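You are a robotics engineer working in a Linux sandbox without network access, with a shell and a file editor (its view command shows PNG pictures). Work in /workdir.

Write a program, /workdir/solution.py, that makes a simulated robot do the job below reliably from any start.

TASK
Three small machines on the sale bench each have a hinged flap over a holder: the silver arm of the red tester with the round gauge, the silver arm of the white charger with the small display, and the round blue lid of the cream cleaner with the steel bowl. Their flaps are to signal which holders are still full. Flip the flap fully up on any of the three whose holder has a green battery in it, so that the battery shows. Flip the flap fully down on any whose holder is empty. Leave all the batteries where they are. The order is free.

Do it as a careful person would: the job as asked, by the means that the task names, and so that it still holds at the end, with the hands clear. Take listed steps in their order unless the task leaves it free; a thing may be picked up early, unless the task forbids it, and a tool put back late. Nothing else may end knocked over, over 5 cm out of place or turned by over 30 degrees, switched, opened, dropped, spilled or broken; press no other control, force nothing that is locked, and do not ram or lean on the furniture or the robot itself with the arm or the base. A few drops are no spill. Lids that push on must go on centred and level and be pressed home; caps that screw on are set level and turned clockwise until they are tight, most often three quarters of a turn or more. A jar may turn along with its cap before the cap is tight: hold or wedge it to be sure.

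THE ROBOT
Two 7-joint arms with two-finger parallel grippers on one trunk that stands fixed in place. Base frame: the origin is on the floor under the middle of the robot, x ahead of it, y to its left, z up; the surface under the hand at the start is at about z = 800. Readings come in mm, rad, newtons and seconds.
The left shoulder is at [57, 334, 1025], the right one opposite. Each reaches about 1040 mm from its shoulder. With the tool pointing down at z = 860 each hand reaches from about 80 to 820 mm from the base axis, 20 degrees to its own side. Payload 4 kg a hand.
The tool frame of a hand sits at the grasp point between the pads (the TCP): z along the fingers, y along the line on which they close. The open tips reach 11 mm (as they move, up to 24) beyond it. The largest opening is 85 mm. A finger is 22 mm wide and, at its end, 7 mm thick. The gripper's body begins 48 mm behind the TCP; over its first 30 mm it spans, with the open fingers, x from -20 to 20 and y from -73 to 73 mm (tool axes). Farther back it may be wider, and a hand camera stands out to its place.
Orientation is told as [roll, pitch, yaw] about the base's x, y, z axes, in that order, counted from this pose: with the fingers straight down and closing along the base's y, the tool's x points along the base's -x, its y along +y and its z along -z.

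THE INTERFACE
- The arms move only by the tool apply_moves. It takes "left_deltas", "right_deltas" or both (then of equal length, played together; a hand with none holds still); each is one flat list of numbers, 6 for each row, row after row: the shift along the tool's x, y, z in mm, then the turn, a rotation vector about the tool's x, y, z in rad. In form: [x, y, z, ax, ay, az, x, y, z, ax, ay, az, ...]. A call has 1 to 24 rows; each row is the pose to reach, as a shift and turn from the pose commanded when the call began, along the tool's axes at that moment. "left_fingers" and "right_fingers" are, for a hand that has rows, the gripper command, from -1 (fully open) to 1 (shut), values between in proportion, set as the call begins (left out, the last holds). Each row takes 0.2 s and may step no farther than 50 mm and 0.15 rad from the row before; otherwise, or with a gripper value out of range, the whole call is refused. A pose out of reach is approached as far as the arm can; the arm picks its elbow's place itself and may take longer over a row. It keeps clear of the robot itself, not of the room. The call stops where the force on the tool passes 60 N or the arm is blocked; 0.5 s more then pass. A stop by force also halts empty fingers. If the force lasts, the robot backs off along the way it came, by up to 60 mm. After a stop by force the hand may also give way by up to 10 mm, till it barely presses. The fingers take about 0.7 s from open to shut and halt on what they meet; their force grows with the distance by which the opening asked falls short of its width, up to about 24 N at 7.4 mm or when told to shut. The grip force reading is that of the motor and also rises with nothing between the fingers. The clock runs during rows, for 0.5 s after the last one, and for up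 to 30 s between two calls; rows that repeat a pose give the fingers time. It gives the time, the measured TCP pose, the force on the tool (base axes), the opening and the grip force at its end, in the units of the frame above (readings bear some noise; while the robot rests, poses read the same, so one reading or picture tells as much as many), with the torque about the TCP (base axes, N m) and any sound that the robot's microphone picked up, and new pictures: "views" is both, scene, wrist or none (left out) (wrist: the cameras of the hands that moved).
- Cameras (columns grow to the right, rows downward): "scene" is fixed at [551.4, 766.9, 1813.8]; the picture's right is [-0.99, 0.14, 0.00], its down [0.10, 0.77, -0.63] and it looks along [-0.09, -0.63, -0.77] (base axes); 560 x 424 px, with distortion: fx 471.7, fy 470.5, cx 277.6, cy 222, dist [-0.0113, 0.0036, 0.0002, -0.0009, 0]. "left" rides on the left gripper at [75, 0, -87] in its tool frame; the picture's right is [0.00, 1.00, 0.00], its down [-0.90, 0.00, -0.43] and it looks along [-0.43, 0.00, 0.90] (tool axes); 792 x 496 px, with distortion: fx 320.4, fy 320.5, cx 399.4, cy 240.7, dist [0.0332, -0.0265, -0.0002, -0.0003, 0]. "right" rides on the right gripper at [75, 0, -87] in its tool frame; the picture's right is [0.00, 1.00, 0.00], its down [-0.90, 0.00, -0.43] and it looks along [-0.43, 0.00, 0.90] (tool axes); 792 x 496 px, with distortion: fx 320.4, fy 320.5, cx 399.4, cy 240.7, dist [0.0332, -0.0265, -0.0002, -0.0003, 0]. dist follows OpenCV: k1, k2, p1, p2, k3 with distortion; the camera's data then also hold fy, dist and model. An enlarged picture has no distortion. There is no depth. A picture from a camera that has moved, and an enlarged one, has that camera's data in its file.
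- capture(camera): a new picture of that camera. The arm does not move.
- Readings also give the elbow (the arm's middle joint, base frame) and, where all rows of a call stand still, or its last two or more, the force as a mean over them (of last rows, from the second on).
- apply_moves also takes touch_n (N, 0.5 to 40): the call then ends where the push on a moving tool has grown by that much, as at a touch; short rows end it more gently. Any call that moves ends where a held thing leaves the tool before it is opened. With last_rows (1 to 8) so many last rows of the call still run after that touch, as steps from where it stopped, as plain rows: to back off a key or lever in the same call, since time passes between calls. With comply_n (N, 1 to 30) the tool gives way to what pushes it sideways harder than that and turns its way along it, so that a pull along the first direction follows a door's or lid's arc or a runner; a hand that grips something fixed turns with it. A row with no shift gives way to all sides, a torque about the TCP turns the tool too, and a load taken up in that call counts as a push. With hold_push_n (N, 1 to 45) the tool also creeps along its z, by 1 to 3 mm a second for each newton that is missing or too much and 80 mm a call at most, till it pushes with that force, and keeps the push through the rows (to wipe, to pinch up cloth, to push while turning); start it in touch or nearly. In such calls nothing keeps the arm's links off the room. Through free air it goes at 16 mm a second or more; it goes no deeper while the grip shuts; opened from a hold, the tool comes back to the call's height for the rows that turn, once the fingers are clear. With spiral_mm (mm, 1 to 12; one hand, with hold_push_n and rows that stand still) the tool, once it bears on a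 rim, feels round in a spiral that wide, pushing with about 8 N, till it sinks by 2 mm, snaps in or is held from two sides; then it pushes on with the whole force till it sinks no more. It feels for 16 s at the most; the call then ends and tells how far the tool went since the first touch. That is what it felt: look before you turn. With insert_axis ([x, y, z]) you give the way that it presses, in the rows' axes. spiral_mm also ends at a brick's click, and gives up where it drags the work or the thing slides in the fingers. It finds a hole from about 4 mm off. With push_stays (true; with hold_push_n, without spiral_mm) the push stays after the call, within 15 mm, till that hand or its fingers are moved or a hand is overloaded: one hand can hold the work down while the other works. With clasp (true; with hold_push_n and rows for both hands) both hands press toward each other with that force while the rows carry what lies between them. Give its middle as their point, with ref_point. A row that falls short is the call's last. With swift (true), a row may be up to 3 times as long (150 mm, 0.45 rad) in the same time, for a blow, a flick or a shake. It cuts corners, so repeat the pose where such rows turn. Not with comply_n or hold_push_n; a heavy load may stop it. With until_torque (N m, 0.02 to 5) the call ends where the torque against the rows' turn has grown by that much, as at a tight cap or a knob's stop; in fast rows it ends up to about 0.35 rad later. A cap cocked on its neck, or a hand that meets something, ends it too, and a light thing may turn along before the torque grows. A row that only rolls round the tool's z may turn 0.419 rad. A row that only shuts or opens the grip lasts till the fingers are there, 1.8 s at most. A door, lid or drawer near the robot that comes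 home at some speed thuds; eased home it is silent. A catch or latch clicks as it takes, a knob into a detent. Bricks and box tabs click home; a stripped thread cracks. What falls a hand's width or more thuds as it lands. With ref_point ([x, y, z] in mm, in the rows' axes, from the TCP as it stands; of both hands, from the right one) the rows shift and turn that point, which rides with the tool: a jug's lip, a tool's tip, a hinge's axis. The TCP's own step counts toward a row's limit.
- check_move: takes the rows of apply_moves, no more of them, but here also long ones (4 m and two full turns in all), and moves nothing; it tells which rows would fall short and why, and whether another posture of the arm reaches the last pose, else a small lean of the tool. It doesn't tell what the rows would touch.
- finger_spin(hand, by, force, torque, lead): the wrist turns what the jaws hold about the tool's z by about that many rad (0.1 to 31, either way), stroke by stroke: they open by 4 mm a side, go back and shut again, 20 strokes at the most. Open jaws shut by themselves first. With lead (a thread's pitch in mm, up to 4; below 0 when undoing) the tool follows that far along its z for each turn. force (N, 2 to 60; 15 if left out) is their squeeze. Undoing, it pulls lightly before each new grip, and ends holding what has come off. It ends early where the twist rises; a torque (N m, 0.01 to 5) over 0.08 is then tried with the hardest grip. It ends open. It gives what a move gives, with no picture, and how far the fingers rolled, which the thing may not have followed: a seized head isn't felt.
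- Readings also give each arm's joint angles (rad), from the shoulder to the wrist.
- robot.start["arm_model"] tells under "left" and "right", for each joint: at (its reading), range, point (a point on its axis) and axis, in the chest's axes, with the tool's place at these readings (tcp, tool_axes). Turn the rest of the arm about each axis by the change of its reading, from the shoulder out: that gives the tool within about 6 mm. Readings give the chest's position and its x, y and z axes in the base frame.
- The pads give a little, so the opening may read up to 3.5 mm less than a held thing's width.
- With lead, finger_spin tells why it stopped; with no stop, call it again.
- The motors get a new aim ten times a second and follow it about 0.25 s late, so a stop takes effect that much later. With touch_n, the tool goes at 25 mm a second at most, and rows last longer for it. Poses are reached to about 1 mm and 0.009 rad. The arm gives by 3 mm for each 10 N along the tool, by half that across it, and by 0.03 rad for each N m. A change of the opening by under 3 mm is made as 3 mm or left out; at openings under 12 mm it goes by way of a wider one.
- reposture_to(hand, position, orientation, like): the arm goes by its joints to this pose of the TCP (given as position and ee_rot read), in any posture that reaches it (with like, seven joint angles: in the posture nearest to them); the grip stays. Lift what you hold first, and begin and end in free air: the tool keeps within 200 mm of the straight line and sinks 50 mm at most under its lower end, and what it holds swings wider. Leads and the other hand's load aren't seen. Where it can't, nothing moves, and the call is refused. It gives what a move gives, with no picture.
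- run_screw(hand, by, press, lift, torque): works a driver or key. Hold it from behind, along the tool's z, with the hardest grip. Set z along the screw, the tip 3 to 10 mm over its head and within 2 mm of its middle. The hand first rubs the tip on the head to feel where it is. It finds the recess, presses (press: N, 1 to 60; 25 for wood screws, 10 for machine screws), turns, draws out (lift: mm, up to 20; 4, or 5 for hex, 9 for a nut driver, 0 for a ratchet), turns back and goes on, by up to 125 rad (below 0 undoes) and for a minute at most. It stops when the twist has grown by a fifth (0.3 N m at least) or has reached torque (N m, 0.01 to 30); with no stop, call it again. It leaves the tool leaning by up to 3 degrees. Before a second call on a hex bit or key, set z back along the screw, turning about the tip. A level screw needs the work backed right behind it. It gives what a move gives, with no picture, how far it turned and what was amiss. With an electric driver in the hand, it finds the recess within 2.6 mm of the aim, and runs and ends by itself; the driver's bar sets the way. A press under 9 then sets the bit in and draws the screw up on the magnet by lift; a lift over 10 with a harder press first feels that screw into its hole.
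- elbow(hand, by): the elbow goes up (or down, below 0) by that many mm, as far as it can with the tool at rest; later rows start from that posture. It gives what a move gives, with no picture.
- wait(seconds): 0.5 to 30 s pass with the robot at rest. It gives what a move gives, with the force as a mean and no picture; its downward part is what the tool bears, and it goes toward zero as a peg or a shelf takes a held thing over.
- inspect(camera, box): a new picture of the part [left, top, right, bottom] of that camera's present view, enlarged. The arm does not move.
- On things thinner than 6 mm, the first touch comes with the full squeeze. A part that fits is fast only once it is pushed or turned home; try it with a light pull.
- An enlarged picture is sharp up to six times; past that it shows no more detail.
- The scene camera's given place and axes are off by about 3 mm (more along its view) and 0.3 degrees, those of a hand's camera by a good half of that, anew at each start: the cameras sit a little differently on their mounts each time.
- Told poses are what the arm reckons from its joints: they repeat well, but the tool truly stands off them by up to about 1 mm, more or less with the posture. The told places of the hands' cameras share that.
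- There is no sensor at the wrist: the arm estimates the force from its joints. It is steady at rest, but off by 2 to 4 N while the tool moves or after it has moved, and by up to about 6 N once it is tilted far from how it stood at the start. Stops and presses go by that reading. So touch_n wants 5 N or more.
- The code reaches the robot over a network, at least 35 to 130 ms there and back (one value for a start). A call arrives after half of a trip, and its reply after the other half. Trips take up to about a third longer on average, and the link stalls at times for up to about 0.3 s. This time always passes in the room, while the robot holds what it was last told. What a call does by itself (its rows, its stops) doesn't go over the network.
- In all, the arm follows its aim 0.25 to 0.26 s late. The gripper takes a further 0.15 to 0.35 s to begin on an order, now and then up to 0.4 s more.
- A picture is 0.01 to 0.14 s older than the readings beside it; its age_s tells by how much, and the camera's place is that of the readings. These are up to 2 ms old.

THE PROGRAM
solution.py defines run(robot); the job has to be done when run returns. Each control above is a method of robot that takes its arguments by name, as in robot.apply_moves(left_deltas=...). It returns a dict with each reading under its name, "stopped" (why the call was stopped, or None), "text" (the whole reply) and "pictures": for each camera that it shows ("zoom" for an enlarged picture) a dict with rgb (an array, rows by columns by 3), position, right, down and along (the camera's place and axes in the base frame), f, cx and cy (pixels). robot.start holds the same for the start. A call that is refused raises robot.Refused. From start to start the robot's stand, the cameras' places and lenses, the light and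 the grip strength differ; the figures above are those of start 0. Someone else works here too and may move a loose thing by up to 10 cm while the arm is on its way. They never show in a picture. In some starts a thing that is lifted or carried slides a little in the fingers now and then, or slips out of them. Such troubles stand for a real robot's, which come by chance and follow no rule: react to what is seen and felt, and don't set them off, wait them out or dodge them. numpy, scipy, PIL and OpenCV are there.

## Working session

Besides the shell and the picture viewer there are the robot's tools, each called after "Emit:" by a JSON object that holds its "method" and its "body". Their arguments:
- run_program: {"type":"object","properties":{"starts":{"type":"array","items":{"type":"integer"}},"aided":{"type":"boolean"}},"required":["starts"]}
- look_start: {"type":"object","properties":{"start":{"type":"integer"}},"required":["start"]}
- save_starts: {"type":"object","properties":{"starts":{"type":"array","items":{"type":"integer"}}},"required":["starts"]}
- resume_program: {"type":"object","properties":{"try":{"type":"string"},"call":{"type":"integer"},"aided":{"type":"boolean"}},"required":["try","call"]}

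Start 0 reads:
t: 0.0
left_position: [307.6, 577.4, 1193.8]
left_ee_rot: [0.0, 0.0, 0.0]
left_ft_force: [0.0, 0.0, 0.0]
left_wrist_torque: [0.0, 0.0, 0.0]
left_opening: 85.2
left_finger_force: 0.1
left_joint angles: [-0.609, 0.094, 0.208, 1.288, -0.019, 1.763, -2.33]
left_elbow: [90.0, 358.0, 1443.9]
right_position: [351.1, -135.2, 1159.9]
right_ee_rot: [0.0, 0.0, 0.002]
right_ft_force: [0.0, 0.0, 0.0]
right_wrist_torque: [0.0, 0.0, 0.0]
right_opening: 85.2
right_finger_force: 0.0
right_joint angles: [0.532, 0.089, -0.059, 1.4, 0.005, 1.653, 2.55]
right_elbow: [94.8, -315.8, 1444.1]
chest position: [0.1, 0.1, 1024.7]
chest axes: [[1.0, 0.0004, 0.0], [-0.0004, 1.0, 0.0], [0.0, 0.0, 1.0]]
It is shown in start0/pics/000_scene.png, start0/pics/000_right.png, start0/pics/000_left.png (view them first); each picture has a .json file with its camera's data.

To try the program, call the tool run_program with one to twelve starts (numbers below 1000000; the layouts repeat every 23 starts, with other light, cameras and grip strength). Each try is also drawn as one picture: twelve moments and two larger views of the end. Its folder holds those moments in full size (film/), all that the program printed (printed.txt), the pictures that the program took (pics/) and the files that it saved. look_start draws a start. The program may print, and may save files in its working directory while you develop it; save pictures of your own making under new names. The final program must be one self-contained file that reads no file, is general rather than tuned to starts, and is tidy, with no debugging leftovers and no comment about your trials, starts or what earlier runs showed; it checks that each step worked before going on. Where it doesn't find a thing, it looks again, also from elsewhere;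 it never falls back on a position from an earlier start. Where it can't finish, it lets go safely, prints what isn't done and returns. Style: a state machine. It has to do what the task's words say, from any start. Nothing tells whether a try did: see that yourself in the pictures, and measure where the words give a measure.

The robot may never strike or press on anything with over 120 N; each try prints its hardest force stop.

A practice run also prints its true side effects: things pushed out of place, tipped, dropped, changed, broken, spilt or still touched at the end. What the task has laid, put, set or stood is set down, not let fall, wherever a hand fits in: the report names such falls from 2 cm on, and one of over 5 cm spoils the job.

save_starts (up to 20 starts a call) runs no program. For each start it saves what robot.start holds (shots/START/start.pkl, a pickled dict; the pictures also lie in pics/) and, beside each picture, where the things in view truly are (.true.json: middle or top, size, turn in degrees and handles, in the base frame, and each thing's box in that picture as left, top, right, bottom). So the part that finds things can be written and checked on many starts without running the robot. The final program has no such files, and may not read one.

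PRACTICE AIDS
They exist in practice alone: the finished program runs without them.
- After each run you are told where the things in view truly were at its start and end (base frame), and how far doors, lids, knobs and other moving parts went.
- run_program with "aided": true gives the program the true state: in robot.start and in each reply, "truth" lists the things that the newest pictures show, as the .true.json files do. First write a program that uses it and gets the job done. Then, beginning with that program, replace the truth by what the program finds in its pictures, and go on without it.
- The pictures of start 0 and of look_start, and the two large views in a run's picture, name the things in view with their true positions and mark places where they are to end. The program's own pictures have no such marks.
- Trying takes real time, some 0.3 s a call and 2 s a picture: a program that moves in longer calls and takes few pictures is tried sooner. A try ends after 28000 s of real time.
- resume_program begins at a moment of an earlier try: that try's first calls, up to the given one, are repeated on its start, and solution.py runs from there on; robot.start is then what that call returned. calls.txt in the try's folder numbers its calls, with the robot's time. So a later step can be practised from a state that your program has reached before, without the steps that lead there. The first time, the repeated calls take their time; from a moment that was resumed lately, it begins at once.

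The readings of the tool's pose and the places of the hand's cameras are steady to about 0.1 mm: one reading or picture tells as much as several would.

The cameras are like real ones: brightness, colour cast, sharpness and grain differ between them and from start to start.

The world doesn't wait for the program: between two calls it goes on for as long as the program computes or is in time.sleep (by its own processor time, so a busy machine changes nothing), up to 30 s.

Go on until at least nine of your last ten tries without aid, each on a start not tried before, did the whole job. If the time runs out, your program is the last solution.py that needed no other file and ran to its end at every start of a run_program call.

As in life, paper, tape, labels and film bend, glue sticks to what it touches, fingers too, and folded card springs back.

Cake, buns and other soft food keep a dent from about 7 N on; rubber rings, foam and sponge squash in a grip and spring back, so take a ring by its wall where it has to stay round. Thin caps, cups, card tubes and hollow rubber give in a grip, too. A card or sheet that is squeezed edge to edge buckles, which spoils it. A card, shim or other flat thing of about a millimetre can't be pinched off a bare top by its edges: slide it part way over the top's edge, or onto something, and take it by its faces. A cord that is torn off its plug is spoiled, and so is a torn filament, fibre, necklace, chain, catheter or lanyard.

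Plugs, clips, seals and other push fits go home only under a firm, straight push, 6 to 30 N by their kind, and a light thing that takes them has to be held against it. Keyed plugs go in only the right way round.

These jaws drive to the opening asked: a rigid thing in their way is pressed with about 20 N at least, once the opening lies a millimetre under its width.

```bash
cd /workdir; ls -laR . | head -50; cat start0/pics/*.json; nproc; free -g; python3 -V; pip list 2>/dev/null
```

```text
.:
total 16
drwxr-xr-x  4 agent agent 4096 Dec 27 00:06 .
drwxr-xr-x 22 root  root  4096 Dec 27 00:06 ..
drwxr-xr-x  2 agent agent 4096 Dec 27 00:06 pics
drwxr-xr-x  3 agent agent 4096 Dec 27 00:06 start0

./pics:
total 8
drwxr-xr-x 2 agent agent 4096 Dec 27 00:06 .
drwxr-xr-x 4 agent agent 4096 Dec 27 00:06 ..

./start0:
total 12
drwxr-xr-x 3 agent agent 4096 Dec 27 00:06 .
drwxr-xr-x 4 agent agent 4096 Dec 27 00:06 ..
drwxr-xr-x 2 agent agent 4096 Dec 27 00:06 pics

./start0/pics:
total 1436
drwxr-xr-x 2 agent agent   4096 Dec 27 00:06 .
drwxr-xr-x 3 agent agent   4096 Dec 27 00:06 ..
-rw-r--r-- 1 agent agent    272 Jan  1  1970 000_left.json
-rw-r--r-- 1 agent agent 561386 Jan  1  1970 000_left.png
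-rw-r--r-- 1 agent agent    273 Jan  1  1970 000_right.json
-rw-r--r-- 1 agent agent 534642 Jan  1  1970 000_right.png
-rw-r--r-- 1 agent agent    275 Jan  1  1970 000_scene.json
-rw-r--r-- 1 agent agent 344684 Jan  1  1970 000_scene.png
{"position": [233.0, 576.7, 1280.1], "right": [-0.0007, 1.0, -0.0002], "down": [0.903, 0.0007, 0.4296], "along": [0.4296, 0.0002, -0.903], "f": 320.4, "cx": 399.4, "cy": 240.7, "fy": 320.5, "dist": [0.0332, -0.0265, -0.0002, -0.0003, 0], "model": "radial", "age_s": 0.038}{"position": [276.1, -134.5, 1248.0], "right": [-0.0019, 1.0, -0.0003], "down": [0.9024, 0.0019, 0.431], "along": [0.431, 0.0005, -0.9024], "f": 320.4, "cx": 399.4, "cy": 240.7, "fy": 320.5, "dist": [0.0332, -0.0265, -0.0002, -0.0003, 0], "model": "radial", "age_s": 0.055}{"position": [551.4, 766.9, 1813.8], "right": [-0.9908, 0.1352, 0.0], "down": [0.1045, 0.7656, -0.6348], "along": [-0.0858, -0.6289, -0.7727], "f": 471.7, "cx": 277.6, "cy": 222.0, "fy": 470.5, "dist": [-0.0113, 0.0036, 0.0002, -0.0009, 0], "model": "radial", "age_s": 0.053}2
               total        used        free      shared  buff/cache   available
Mem:               3           0           3           0           0           3
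Swap:              0           0           0
Python 3.13.15
```

View /workdir/start0/pics/000_scene.png

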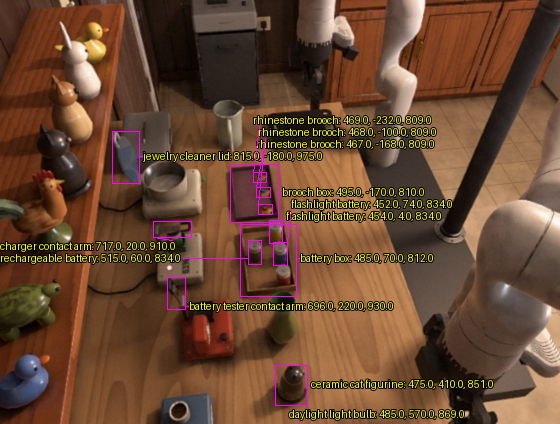

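View /workdir/start0/pics/000_right.png

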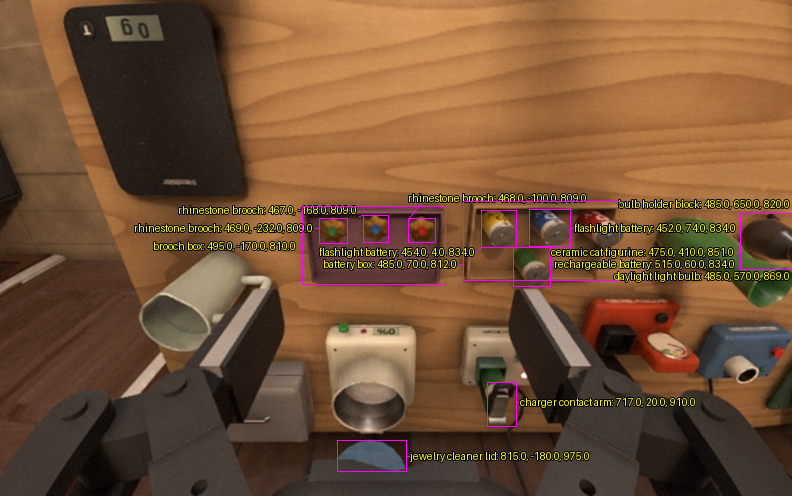

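View /workdir/start0/pics/000_left.png

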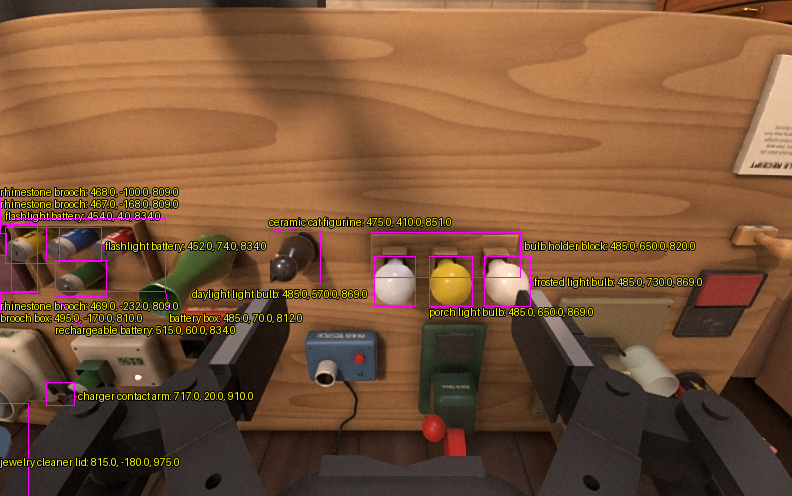

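Emit:
{"method": "save_starts", "body": {"starts": [0,1,2,3,4,5,6,7,8,9,10,11]}}

```text
shots/0: start.pkl, pics/000_scene.true.json, pics/000_right.true.json, pics/000_left.true.json
shots/1: start.pkl, pics/000_scene.true.json, pics/000_right.true.json, pics/000_left.true.json
shots/2: start.pkl, pics/000_scene.true.json, pics/000_right.true.json, pics/000_left.true.json
shots/3: start.pkl, pics/000_scene.true.json, pics/000_right.true.json, pics/000_left.true.json
shots/4: start.pkl, pics/000_scene.true.json, pics/000_right.true.json, pics/000_left.true.json
shots/5: start.pkl, pics/000_scene.true.json, pics/000_right.true.json, pics/000_left.true.json
shots/6: start.pkl, pics/000_scene.true.json, pics/000_right.true.json, pics/000_left.true.json
shots/7: start.pkl, pics/000_scene.true.json, pics/000_right.true.json, pics/000_left.true.json
shots/8: start.pkl, pics/000_scene.true.json, pics/000_right.true.json, pics/000_left.true.json
shots/9: start.pkl, pics/000_scene.true.json, pics/000_right.true.json, pics/000_left.true.json
shots/10: start.pkl, pics/000_scene.true.json, pics/000_right.true.json, pics/000_left.true.json
shots/11: start.pkl, pics/000_scene.true.json, pics/000_right.true.json, pics/000_left.true.json
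```

Emit:
{"method": "save_starts", "body": {"starts": [12,13,14,15,16,17,18,19,20,21,22]}}

```text
shots/12: start.pkl, pics/000_scene.true.json, pics/000_right.true.json, pics/000_left.true.json
shots/13: start.pkl, pics/000_scene.true.json, pics/000_right.true.json, pics/000_left.true.json
shots/14: start.pkl, pics/000_scene.true.json, pics/000_right.true.json, pics/000_left.true.json
shots/15: start.pkl, pics/000_scene.true.json, pics/000_right.true.json, pics/000_left.true.json
shots/16: start.pkl, pics/000_scene.true.json, pics/000_right.true.json, pics/000_left.true.json
shots/17: start.pkl, pics/000_scene.true.json, pics/000_right.true.json, pics/000_left.true.json
shots/18: start.pkl, pics/000_scene.true.json, pics/000_right.true.json, pics/000_left.true.json
shots/19: start.pkl, pics/000_scene.true.json, pics/000_right.true.json, pics/000_left.true.json
shots/20: start.pkl, pics/000_scene.true.json, pics/000_right.true.json, pics/000_left.true.json
shots/21: start.pkl, pics/000_scene.true.json, pics/000_right.true.json, pics/000_left.true.json
shots/22: start.pkl, pics/000_scene.true.json, pics/000_right.true.json, pics/000_left.true.json
```

```bash
cd /workdir; cat > summ.py <<'E'
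import json,pickle,glob,sys
for i in sorted(int(p.split('/')[1]) for p in glob.glob('shots/*')):
    s=pickle.load(open(f'shots/{i}/start.pkl','rb'))
    T={}
    for c in ['scene','left','right']:
        for t in json.load(open(f'shots/{i}/pics/000_{c}.true.json'))['things']:
            T[(t['name'],tuple(t['centre']))]=t
    print(i,s['left_position'],s['right_position'],s['chest position'],s['pictures']['scene']['position'])
    for k,t in sorted(T.items()):
        if 'pivot' in t: print('    ',t['name'],t['pivot'],t['axis'],t['now'],t['handles'],t['centre'])
        elif 'recharge' in t['name']: print('    ',t['name'],t['centre'],t['tilt'])
E
python3 summ.py
```

```text
0 [307.6, 577.4, 1193.8] [351.1, -135.2, 1159.9] [0.1, 0.1, 1024.7] [ 551.4  766.9 1813.8]
     battery tester contact arm [691.0, 220.0, 896.0] [0.0, 1.0, 0.0] 100.0 [[705.0, 220.0, 978.0]] [696.0, 220.0, 930.0]
     charger contact arm [751.0, 20.0, 908.0] [0.0, 1.0, 0.0] 4.1 [[668.0, 20.0, 914.0]] [717.0, 20.0, 910.0]
     jewelry cleaner lid [802.0, -180.0, 903.0] [0.0, 1.0, 0.0] 100.0 [[829.0, -180.0, 1050.0]] [815.0, -180.0, 975.0]
     rechargeable battery [515.0, 60.0, 834.0] 0
1 [324.5, 559.4, 1199.2] [350.7, -136.3, 1182.9] [-0.0, -0.0, 1024.8] [ 580.7 -507.1 1751.8]
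     battery tester contact arm [741.0, 170.0, 896.0] [0.0, 1.0, 0.0] 100.0 [[755.0, 170.0, 978.0]] [746.0, 170.0, 930.0]
     charger contact arm [801.0, -30.0, 908.0] [0.0, 1.0, 0.0] 4.1 [[718.0, -30.0, 914.0]] [767.0, -30.0, 910.0]
     jewelry cleaner lid [852.0, -230.0, 903.0] [0.0, 1.0, 0.0] 100.0 [[879.0, -230.0, 1050.0]] [865.0, -230.0, 975.0]
     rechargeable battery [565.0, 10.0, 834.0] 0
2 [323.6, 559.1, 1160.3] [347.1, -144.3, 1159.3] [0.1, 0.1, 1024.8] [ 690.1 -541.  1674.2]
     battery tester contact arm [691.0, 170.0, 896.0] [0.0, 1.0, 0.0] 100.0 [[705.0, 170.0, 978.0]] [696.0, 170.0, 930.0]
     charger contact arm [751.0, -30.0, 908.0] [0.0, 1.0, 0.0] 4.1 [[668.0, -30.0, 914.0]] [717.0, -30.0, 910.0]
     jewelry cleaner lid [802.0, -230.0, 903.0] [0.0, 1.0, 0.0] 100.0 [[829.0, -230.0, 1050.0]] [815.0, -230.0, 975.0]
     rechargeable battery [515.0, 10.0, 834.0] 0
3 [309.3, 577.0, 1184.8] [356.2, -118.9, 1197.0] [0.0, -0.1, 1024.8] [ 346.5 -572.8 1547.5]
     battery tester contact arm [691.0, 220.0, 896.0] [0.0, 1.0, 0.0] 100.0 [[705.0, 220.0, 978.0]] [696.0, 220.0, 930.0]
     charger contact arm [751.0, 20.0, 908.0] [0.0, 1.0, 0.0] 4.1 [[668.0, 20.0, 914.0]] [717.0, 20.0, 910.0]
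     jewelry cleaner lid [802.0, -180.0, 903.0] [0.0, 1.0, 0.0] 100.0 [[829.0, -180.0, 1050.0]] [815.0, -180.0, 975.0]
     rechargeable battery [515.0, 60.0, 834.0] 0
4 [324.6, 559.0, 1159.6] [419.3, -188.6, 1160.0] [0.1, 0.1, 1024.8] [ 545.3 -538.2 1705.6]
     battery tester contact arm [741.0, 170.0, 896.0] [0.0, 1.0, 0.0] 100.0 [[755.0, 170.0, 978.0]] [746.0, 170.0, 930.0]
     charger contact arm [801.0, -30.0, 908.0] [0.0, 1.0, 0.0] 4.1 [[718.0, -30.0, 914.0]] [767.0, -30.0, 910.0]
     jewelry cleaner lid [852.0, -230.0, 903.0] [0.0, 1.0, 0.0] 100.0 [[879.0, -230.0, 1050.0]] [865.0, -230.0, 975.0]
     rechargeable battery [565.0, 10.0, 834.0] 0
5 [325.0, 558.5, 1160.0] [421.2, -184.4, 1159.1] [0.2, -0.1, 1024.6] [ 596.6  957.6 1560.7]
     battery tester contact arm [691.0, 170.0, 896.0] [0.0, 1.0, 0.0] 100.0 [[705.0, 170.0, 978.0]] [696.0, 170.0, 930.0]
     charger contact arm [751.0, -30.0, 908.0] [0.0, 1.0, 0.0] 4.1 [[668.0, -30.0, 914.0]] [717.0, -30.0, 910.0]
     jewelry cleaner lid [802.0, -230.0, 903.0] [0.0, 1.0, 0.0] 100.0 [[829.0, -230.0, 1050.0]] [815.0, -230.0, 975.0]
     rechargeable battery [515.0, 10.0, 834.0] 0
6 [307.8, 577.5, 1159.5] [346.1, -147.3, 1160.0] [0.1, 0.0, 1024.8] [ 650.2 -900.1 1720.9]
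     battery tester contact arm [691.0, 220.0, 896.0] [0.0, 1.0, 0.0] 100.0 [[705.0, 220.0, 978.0]] [696.0, 220.0, 930.0]
     charger contact arm [751.0, 20.0, 908.0] [0.0, 1.0, 0.0] 4.1 [[668.0, 20.0, 914.0]] [717.0, 20.0, 910.0]
     jewelry cleaner lid [802.0, -180.0, 903.0] [0.0, 1.0, 0.0] 100.0 [[829.0, -180.0, 1050.0]] [815.0, -180.0, 975.0]
     rechargeable battery [515.0, 60.0, 834.0] 0
7 [416.8, 194.6, 1160.0] [343.3, -155.6, 1192.1] [-0.1, -0.1, 1024.8] [ 483.8  474.9 1704.8]
     battery tester contact arm [741.0, 170.0, 896.0] [0.0, 1.0, 0.0] 100.0 [[755.0, 170.0, 978.0]] [746.0, 170.0, 930.0]
     charger contact arm [801.0, -30.0, 908.0] [0.0, 1.0, 0.0] 4.1 [[718.0, -30.0, 914.0]] [767.0, -30.0, 910.0]
     jewelry cleaner lid [852.0, -230.0, 903.0] [0.0, 1.0, 0.0] 100.0 [[879.0, -230.0, 1050.0]] [865.0, -230.0, 975.0]
     rechargeable battery [565.0, 10.0, 834.0] 0
8 [352.2, 131.4, 1159.9] [343.3, -155.0, 1204.6] [0.0, 0.0, 1024.8] [ 711.2 -659.2 1519.4]
     battery tester contact arm [691.0, 170.0, 896.0] [0.0, 1.0, 0.0] 100.0 [[705.0, 170.0, 978.0]] [696.0, 170.0, 930.0]
     charger contact arm [751.0, -30.0, 908.0] [0.0, 1.0, 0.0] 4.1 [[668.0, -30.0, 914.0]] [717.0, -30.0, 910.0]
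     jewelry cleaner lid [802.0, -230.0, 903.0] [0.0, 1.0, 0.0] 100.0 [[829.0, -230.0, 1050.0]] [815.0, -230.0, 975.0]
     rechargeable battery [515.0, 10.0, 834.0] 0
9 [305.7, 578.4, 1160.6] [361.7, -105.0, 1190.8] [-0.0, -0.1, 1024.7] [ 246.2  765.5 1732.1]
     battery tester contact arm [691.0, 220.0, 896.0] [0.0, 1.0, 0.0] 100.0 [[705.0, 220.0, 978.0]] [696.0, 220.0, 930.0]
     charger contact arm [751.0, 20.0, 908.0] [0.0, 1.0, 0.0] 4.1 [[668.0, 20.0, 914.0]] [717.0, 20.0, 910.0]
     jewelry cleaner lid [802.0, -180.0, 903.0] [0.0, 1.0, 0.0] 100.0 [[829.0, -180.0, 1050.0]] [815.0, -180.0, 975.0]
     rechargeable battery [515.0, 60.0, 834.0] 0
10 [324.7, 559.1, 1191.7] [352.3, -131.7, 1191.4] [-0.0, -0.0, 1024.9] [ 415.2 -348.1 1857. ]
     battery tester contact arm [741.0, 170.0, 896.0] [0.0, 1.0, 0.0] 100.0 [[755.0, 170.0, 978.0]] [746.0, 170.0, 930.0]
     charger contact arm [801.0, -30.0, 908.0] [0.0, 1.0, 0.0] 4.1 [[718.0, -30.0, 914.0]] [767.0, -30.0, 910.0]
     jewelry cleaner lid [852.0, -230.0, 903.0] [0.0, 1.0, 0.0] 100.0 [[879.0, -230.0, 1050.0]] [865.0, -230.0, 975.0]
     rechargeable battery [565.0, 10.0, 834.0] 0
11 [413.9, 202.2, 1159.7] [337.1, -166.4, 1195.0] [0.1, 0.2, 1024.8] [ 667.9  666.9 1471.4]
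     battery tester contact arm [691.0, 170.0, 896.0] [0.0, 1.0, 0.0] 100.0 [[705.0, 170.0, 978.0]] [696.0, 170.0, 930.0]
     charger contact arm [751.0, -30.0, 908.0] [0.0, 1.0, 0.0] 4.1 [[668.0, -30.0, 914.0]] [717.0, -30.0, 910.0]
     jewelry cleaner lid [802.0, -230.0, 903.0] [0.0, 1.0, 0.0] 100.0 [[829.0, -230.0, 1050.0]] [815.0, -230.0, 975.0]
     rechargeable battery [515.0, 10.0, 834.0] 0
12 [331.9, 177.4, 1233.6] [358.9, -111.5, 1200.5] [0.1, -0.0, 1024.9] [ 601.9  663.2 1523.4]
     battery tester contact arm [691.0, 220.0, 896.0] [0.0, 1.0, 0.0] 100.0 [[705.0, 220.0, 978.0]] [696.0, 220.0, 930.0]
     charger contact arm [751.0, 20.0, 908.0] [0.0, 1.0, 0.0] 4.1 [[668.0, 20.0, 914.0]] [717.0, 20.0, 910.0]
     jewelry cleaner lid [802.0, -180.0, 903.0] [0.0, 1.0, 0.0] 100.0 [[829.0, -180.0, 1050.0]] [815.0, -180.0, 975.0]
     rechargeable battery [515.0, 60.0, 834.0] 0
13 [324.6, 559.3, 1205.0] [346.2, -147.7, 1213.7] [0.1, 0.2, 1024.9] [ 626.2  873.6 1713.7]
     battery tester contact arm [741.0, 170.0, 896.0] [0.0, 1.0, 0.0] 100.0 [[755.0, 170.0, 978.0]] [746.0, 170.0, 930.0]
     charger contact arm [801.0, -30.0, 908.0] [0.0, 1.0, 0.0] 4.1 [[718.0, -30.0, 914.0]] [767.0, -30.0, 910.0]
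     jewelry cleaner lid [852.0, -230.0, 903.0] [0.0, 1.0, 0.0] 100.0 [[879.0, -230.0, 1050.0]] [865.0, -230.0, 975.0]
14 [324.6, 558.8, 1159.9] [412.0, -204.3, 1160.1] [0.2, -0.1, 1024.7] [ 575.9  867.8 1686.8]
     battery tester contact arm [691.0, 170.0, 896.0] [0.0, 1.0, 0.0] 100.0 [[705.0, 170.0, 978.0]] [696.0, 170.0, 930.0]
     charger contact arm [751.0, -30.0, 908.0] [0.0, 1.0, 0.0] 4.1 [[668.0, -30.0, 914.0]] [717.0, -30.0, 910.0]
     jewelry cleaner lid [802.0, -230.0, 903.0] [0.0, 1.0, 0.0] 100.0 [[829.0, -230.0, 1050.0]] [815.0, -230.0, 975.0]
     rechargeable battery [515.0, 10.0, 834.0] 0
15 [415.0, 198.6, 1160.4] [345.4, -148.8, 1160.2] [-0.1, 0.0, 1024.8] [ 602.1  462.2 1706.8]
     battery tester contact arm [691.0, 170.0, 896.0] [0.0, 1.0, 0.0] 100.0 [[705.0, 170.0, 978.0]] [696.0, 170.0, 930.0]
     charger contact arm [751.0, -30.0, 908.0] [0.0, 1.0, 0.0] 4.1 [[668.0, -30.0, 914.0]] [717.0, -30.0, 910.0]
     jewelry cleaner lid [802.0, -230.0, 903.0] [0.0, 1.0, 0.0] 100.0 [[829.0, -230.0, 1050.0]] [815.0, -230.0, 975.0]
     rechargeable battery [515.0, 10.0, 834.0] 0
16 [325.4, 558.2, 1159.6] [325.5, -188.4, 1209.2] [0.1, 0.1, 1024.8] [ 748.7 -579.5 1608.3]
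     battery tester contact arm [691.0, 170.0, 896.0] [0.0, 1.0, 0.0] 100.0 [[705.0, 170.0, 978.0]] [696.0, 170.0, 930.0]
     charger contact arm [751.0, -30.0, 908.0] [0.0, 1.0, 0.0] 4.1 [[668.0, -30.0, 914.0]] [717.0, -30.0, 910.0]
     jewelry cleaner lid [802.0, -230.0, 903.0] [0.0, 1.0, 0.0] 100.0 [[829.0, -230.0, 1050.0]] [815.0, -230.0, 975.0]
     tag press lever [805.0, 580.0, 869.0] [0.0, -1.0, 0.0] -0.0 [[679.0, 578.0, 974.0]] [706.0, 578.0, 952.0]
17 [345.5, 148.8, 1159.7] [351.8, -132.8, 1159.9] [0.0, 0.0, 1024.7] [ 611.4  557.6 1601.2]
     battery tester contact arm [691.0, 170.0, 896.0] [0.0, 1.0, 0.0] 100.0 [[705.0, 170.0, 978.0]] [696.0, 170.0, 930.0]
     charger contact arm [751.0, -30.0, 908.0] [0.0, 1.0, 0.0] 4.1 [[668.0, -30.0, 914.0]] [717.0, -30.0, 910.0]
     jewelry cleaner lid [802.0, -230.0, 903.0] [0.0, 1.0, 0.0] 100.0 [[829.0, -230.0, 1050.0]] [815.0, -230.0, 975.0]
     rechargeable battery [515.0, 10.0, 834.0] 0
18 [338.9, 163.2, 1215.6] [329.4, -181.0, 1202.4] [-0.1, 0.0, 1024.8] [ 492.3  634.9 1499.7]
     battery tester contact arm [691.0, 170.0, 896.0] [0.0, 1.0, 0.0] 100.0 [[705.0, 170.0, 978.0]] [696.0, 170.0, 930.0]
     charger contact arm [751.0, -30.0, 908.0] [0.0, 1.0, 0.0] 4.1 [[668.0, -30.0, 914.0]] [717.0, -30.0, 910.0]
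     jewelry cleaner lid [802.0, -230.0, 903.0] [0.0, 1.0, 0.0] 100.0 [[829.0, -230.0, 1050.0]] [815.0, -230.0, 975.0]
     rechargeable battery [515.0, 10.0, 834.0] 0
19 [325.1, 558.1, 1159.4] [350.9, -135.8, 1159.7] [-0.1, 0.1, 1024.7] [ 726.6 -535.7 1671.6]
     battery tester contact arm [691.0, 170.0, 896.0] [0.0, 1.0, 0.0] 100.0 [[705.0, 170.0, 978.0]] [696.0, 170.0, 930.0]
     charger contact arm [751.0, -30.0, 908.0] [0.0, 1.0, 0.0] 4.1 [[668.0, -30.0, 914.0]] [717.0, -30.0, 910.0]
     jewelry cleaner lid [802.0, -230.0, 903.0] [0.0, 1.0, 0.0] 100.0 [[829.0, -230.0, 1050.0]] [815.0, -230.0, 975.0]
     rechargeable battery [515.0, 10.0, 834.0] 0
20 [324.4, 558.7, 1181.1] [397.1, -232.0, 1160.4] [-0.2, -0.1, 1024.8] [ 269.9  763.  1725.9]
     battery tester contact arm [691.0, 170.0, 896.0] [0.0, 1.0, 0.0] 100.0 [[705.0, 170.0, 978.0]] [696.0, 170.0, 930.0]
     charger contact arm [751.0, -30.0, 908.0] [0.0, 1.0, 0.0] 4.1 [[668.0, -30.0, 914.0]] [717.0, -30.0, 910.0]
     jewelry cleaner lid [802.0, -230.0, 903.0] [0.0, 1.0, 0.0] 100.0 [[829.0, -230.0, 1050.0]] [815.0, -230.0, 975.0]
21 [324.8, 558.6, 1180.6] [399.1, -227.3, 1160.8] [-0.2, -0.1, 1024.8] [ 531.4 -453.  1777.6]
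     battery tester contact arm [691.0, 170.0, 896.0] [0.0, 1.0, 0.0] 100.0 [[705.0, 170.0, 978.0]] [696.0, 170.0, 930.0]
     charger contact arm [751.0, -30.0, 908.0] [0.0, 1.0, 0.0] 4.1 [[668.0, -30.0, 914.0]] [717.0, -30.0, 910.0]
     jewelry cleaner lid [802.0, -230.0, 903.0] [0.0, 1.0, 0.0] 100.0 [[829.0, -230.0, 1050.0]] [815.0, -230.0, 975.0]
     rechargeable battery [515.0, 10.0, 834.0] 0
22 [325.1, 558.3, 1181.4] [353.6, -126.9, 1159.9] [-0.1, 0.0, 1024.8] [ 227.8 -523.2 2105.3]
     battery tester contact arm [691.0, 170.0, 896.0] [0.0, 1.0, 0.0] 100.0 [[705.0, 170.0, 978.0]] [696.0, 170.0, 930.0]
     charger contact arm [751.0, -30.0, 908.0] [0.0, 1.0, 0.0] 4.1 [[668.0, -30.0, 914.0]] [717.0, -30.0, 910.0]
     jewelry cleaner lid [802.0, -230.0, 903.0] [0.0, 1.0, 0.0] 100.0 [[829.0, -230.0, 1050.0]] [815.0, -230.0, 975.0]
     rechargeable battery [515.0, 10.0, 834.0] 0
```

```bash
cd /workdir; mkdir -p v; cat > mont.py <<'E'
import pickle,sys,cv2,numpy as np
cam=sys.argv[1]; ids=[int(a) for a in sys.argv[3:]]
ims=[]
for i in ids:
    s=pickle.load(open(f'shots/{i}/start.pkl','rb'))
    im=s['pictures'][cam]['rgb'][:,:,::-1].copy()
    if cam=='scene': im=cv2.resize(im,(560,424))
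    else: im=cv2.resize(im,(792,496))
    cv2.putText(im,str(i),(5,25),0,0.9,(0,255,255),2)
    ims.append(im)
n=3 if cam=='scene' else 2
while len(ims)%n: ims.append(ims[0]*0)
cv2.imwrite(sys.argv[2],np.vstack([np.hstack(ims[k:k+n]) for k in range(0,len(ims),n)]))
E
python3 mont.py scene v/s1.png 0 1 2 3 4 5 6 7 8 9 10 11;python3 mont.py scene v/s2.png 12 13 14 15 16 17 18 19 20 21 22; python3 mont.py right v/r1.png 0 1 2 3 4 5; python3 -c "
import pickle
for i in range(23):
    s=pickle.load(open(f'shots/{i}/start.pkl','rb'))
    print(i,[(c,p['rgb'].shape,p['f'],p['model'],list(p['dist'])[:2]) for c,p in s['pictures'].items()], s['left_ee_rot'], s['right_ee_rot'])
"
```

```text
0 [('scene', (424, 560, 3), 471.7, 'radial', [np.float64(-0.0113), np.float64(0.0036)]), ('right', (496, 792, 3), 320.4, 'radial', [np.float64(0.0332), np.float64(-0.0265)]), ('left', (496, 792, 3), 320.4, 'radial', [np.float64(0.0332), np.float64(-0.0265)])] [0.0, 0.0, 0.0] [0.0, 0.0, 0.002]
1 [('scene', (424, 560, 3), 557.3, 'radial', [np.float64(-0.0113), np.float64(0.0036)]), ('right', (496, 792, 3), 320.4, 'radial', [np.float64(0.0332), np.float64(-0.0265)]), ('left', (496, 792, 3), 320.4, 'radial', [np.float64(0.0332), np.float64(-0.0265)])] [0.0, 0.0, 0.0] [0.0, 0.0, 0.0]
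2 [('scene', (424, 560, 3), 411.5, 'radial', [np.float64(-0.0113), np.float64(0.0036)]), ('right', (496, 792, 3), 320.4, 'radial', [np.float64(0.0332), np.float64(-0.0265)]), ('left', (496, 792, 3), 320.4, 'radial', [np.float64(0.0332), np.float64(-0.0265)])] [0.0, -0.001, 0.0] [0.0, 0.002, 0.002]
3 [('scene', (424, 560, 3), 584.5, 'radial', [np.float64(-0.0113), np.float64(0.0036)]), ('right', (496, 792, 3), 320.4, 'radial', [np.float64(0.0332), np.float64(-0.0265)]), ('left', (496, 792, 3), 320.4, 'radial', [np.float64(0.0332), np.float64(-0.0265)])] [0.002, -0.004, 0.0] [0.0, 0.0, 0.0]
4 [('scene', (424, 560, 3), 554.8, 'radial', [np.float64(-0.0113), np.float64(0.0036)]), ('right', (496, 792, 3), 320.4, 'radial', [np.float64(0.0332), np.float64(-0.0265)]), ('left', (496, 792, 3), 320.4, 'radial', [np.float64(0.0332), np.float64(-0.0265)])] [0.0, 0.0, 0.0] [0.0, 0.0, 0.0]
5 [('scene', (424, 560, 3), 584.5, 'radial', [np.float64(-0.0113), np.float64(0.0036)]), ('right', (496, 792, 3), 320.4, 'radial', [np.float64(0.0332), np.float64(-0.0265)]), ('left', (496, 792, 3), 320.4, 'radial', [np.float64(0.0332), np.float64(-0.0265)])] [0.0, 0.0, 0.0] [0.0, 0.004, 0.0]
6 [('scene', (424, 560, 3), 584.5, 'radial', [np.float64(-0.0113), np.float64(0.0036)]), ('right', (496, 792, 3), 320.4, 'radial', [np.float64(0.0332), np.float64(-0.0265)]), ('left', (496, 792, 3), 320.4, 'radial', [np.float64(0.0332), np.float64(-0.0265)])] [0.0, 0.002, 0.0] [0.0, 0.0, 0.0]
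7 [('scene', (424, 560, 3), 514.0, 'radial', [np.float64(-0.0113), np.float64(0.0036)]), ('right', (496, 792, 3), 320.4, 'radial', [np.float64(0.0332), np.float64(-0.0265)]), ('left', (496, 792, 3), 320.4, 'radial', [np.float64(0.0332), np.float64(-0.0265)])] [0.0, 0.0, 0.0] [0.0, -0.004, 0.002]
8 [('scene', (424, 560, 3), 544.5, 'radial', [np.float64(-0.0113), np.float64(0.0036)]), ('right', (496, 792, 3), 320.4, 'radial', [np.float64(0.0332), np.float64(-0.0265)]), ('left', (496, 792, 3), 320.4, 'radial', [np.float64(0.0332), np.float64(-0.0265)])] [0.0, 0.0, 0.0] [0.0, 0.0, 0.0]
9 [('scene', (424, 560, 3), 584.5, 'radial', [np.float64(-0.0113), np.float64(0.0036)]), ('right', (496, 792, 3), 320.4, 'radial', [np.float64(0.0332), np.float64(-0.0265)]), ('left', (496, 792, 3), 320.4, 'radial', [np.float64(0.0332), np.float64(-0.0265)])] [0.001, -0.002, 0.002] [-0.002, 0.0, 0.002]
10 [('scene', (424, 560, 3), 584.5, 'radial', [np.float64(-0.0113), np.float64(0.0036)]), ('right', (496, 792, 3), 320.4, 'radial', [np.float64(0.0332), np.float64(-0.0265)]), ('left', (496, 792, 3), 320.4, 'radial', [np.float64(0.0332), np.float64(-0.0265)])] [0.0, 0.0, 0.0] [0.0, 0.0, 0.0]
11 [('scene', (424, 560, 3), 531.7, 'radial', [np.float64(-0.0113), np.float64(0.0036)]), ('right', (496, 792, 3), 320.4, 'radial', [np.float64(0.0332), np.float64(-0.0265)]), ('left', (496, 792, 3), 320.4, 'radial', [np.float64(0.0332), np.float64(-0.0265)])] [0.0, 0.0, 0.002] [0.0, 0.002, 0.002]
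12 [('scene', (424, 560, 3), 502.6, 'radial', [np.float64(-0.0113), np.float64(0.0036)]), ('right', (496, 792, 3), 320.4, 'radial', [np.float64(0.0332), np.float64(-0.0265)]), ('left', (496, 792, 3), 320.4, 'radial', [np.float64(0.0332), np.float64(-0.0265)])] [0.0, 0.0, 0.0] [0.0, 0.0, 0.004]
13 [('scene', (424, 560, 3), 584.5, 'radial', [np.float64(-0.0113), np.float64(0.0036)]), ('right', (496, 792, 3), 320.4, 'radial', [np.float64(0.0332), np.float64(-0.0265)]), ('left', (496, 792, 3), 320.4, 'radial', [np.float64(0.0332), np.float64(-0.0265)])] [0.0, 0.0, 0.0] [0.0, 0.0, 0.0]
14 [('scene', (424, 560, 3), 530.4, 'radial', [np.float64(-0.0113), np.float64(0.0036)]), ('right', (496, 792, 3), 320.4, 'radial', [np.float64(0.0332), np.float64(-0.0265)]), ('left', (496, 792, 3), 320.4, 'radial', [np.float64(0.0332), np.float64(-0.0265)])] [0.0, 0.0, 0.0] [0.0, 0.0, 0.0]
15 [('scene', (424, 560, 3), 503.3, 'radial', [np.float64(-0.0113), np.float64(0.0036)]), ('right', (496, 792, 3), 320.4, 'radial', [np.float64(0.0332), np.float64(-0.0265)]), ('left', (496, 792, 3), 320.4, 'radial', [np.float64(0.0332), np.float64(-0.0265)])] [0.0, 0.0, 0.002] [0.0, 0.0, 0.0]
16 [('scene', (424, 560, 3), 413.8, 'radial', [np.float64(-0.0113), np.float64(0.0036)]), ('right', (496, 792, 3), 320.4, 'radial', [np.float64(0.0332), np.float64(-0.0265)]), ('left', (496, 792, 3), 320.4, 'radial', [np.float64(0.0332), np.float64(-0.0265)])] [0.0, 0.0, 0.0] [0.0, 0.0, 0.0]
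17 [('scene', (424, 560, 3), 499.2, 'radial', [np.float64(-0.0113), np.float64(0.0036)]), ('right', (496, 792, 3), 320.4, 'radial', [np.float64(0.0332), np.float64(-0.0265)]), ('left', (496, 792, 3), 320.4, 'radial', [np.float64(0.0332), np.float64(-0.0265)])] [0.0, 0.0, 0.002] [-0.002, 0.0, 0.002]
18 [('scene', (424, 560, 3), 511.8, 'radial', [np.float64(-0.0113), np.float64(0.0036)]), ('right', (496, 792, 3), 320.4, 'radial', [np.float64(0.0332), np.float64(-0.0265)]), ('left', (496, 792, 3), 320.4, 'radial', [np.float64(0.0332), np.float64(-0.0265)])] [0.0, 0.0, 0.002] [0.0, 0.0, 0.0]
19 [('scene', (424, 560, 3), 402.5, 'radial', [np.float64(-0.0113), np.float64(0.0036)]), ('right', (496, 792, 3), 320.4, 'radial', [np.float64(0.0332), np.float64(-0.0265)]), ('left', (496, 792, 3), 320.4, 'radial', [np.float64(0.0332), np.float64(-0.0265)])] [-0.002, 0.002, 0.0] [0.0, 0.002, -0.002]
20 [('scene', (424, 560, 3), 584.5, 'radial', [np.float64(-0.0113), np.float64(0.0036)]), ('right', (496, 792, 3), 320.4, 'radial', [np.float64(0.0332), np.float64(-0.0265)]), ('left', (496, 792, 3), 320.4, 'radial', [np.float64(0.0332), np.float64(-0.0265)])] [-0.002, 0.0, 0.002] [0.0, -0.002, 0.0]
21 [('scene', (424, 560, 3), 557.3, 'radial', [np.float64(-0.0113), np.float64(0.0036)]), ('right', (496, 792, 3), 320.4, 'radial', [np.float64(0.0332), np.float64(-0.0265)]), ('left', (496, 792, 3), 320.4, 'radial', [np.float64(0.0332), np.float64(-0.0265)])] [0.0, 0.0, 0.0] [0.002, -0.002, 0.0]
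22 [('scene', (424, 560, 3), 584.5, 'radial', [np.float64(-0.0113), np.float64(0.0036)]), ('right', (496, 792, 3), 320.4, 'radial', [np.float64(0.0332), np.float64(-0.0265)]), ('left', (496, 792, 3), 320.4, 'radial', [np.float64(0.0332), np.float64(-0.0265)])] [0.002, -0.002, -0.002] [0.0, 0.0, 0.002]
```

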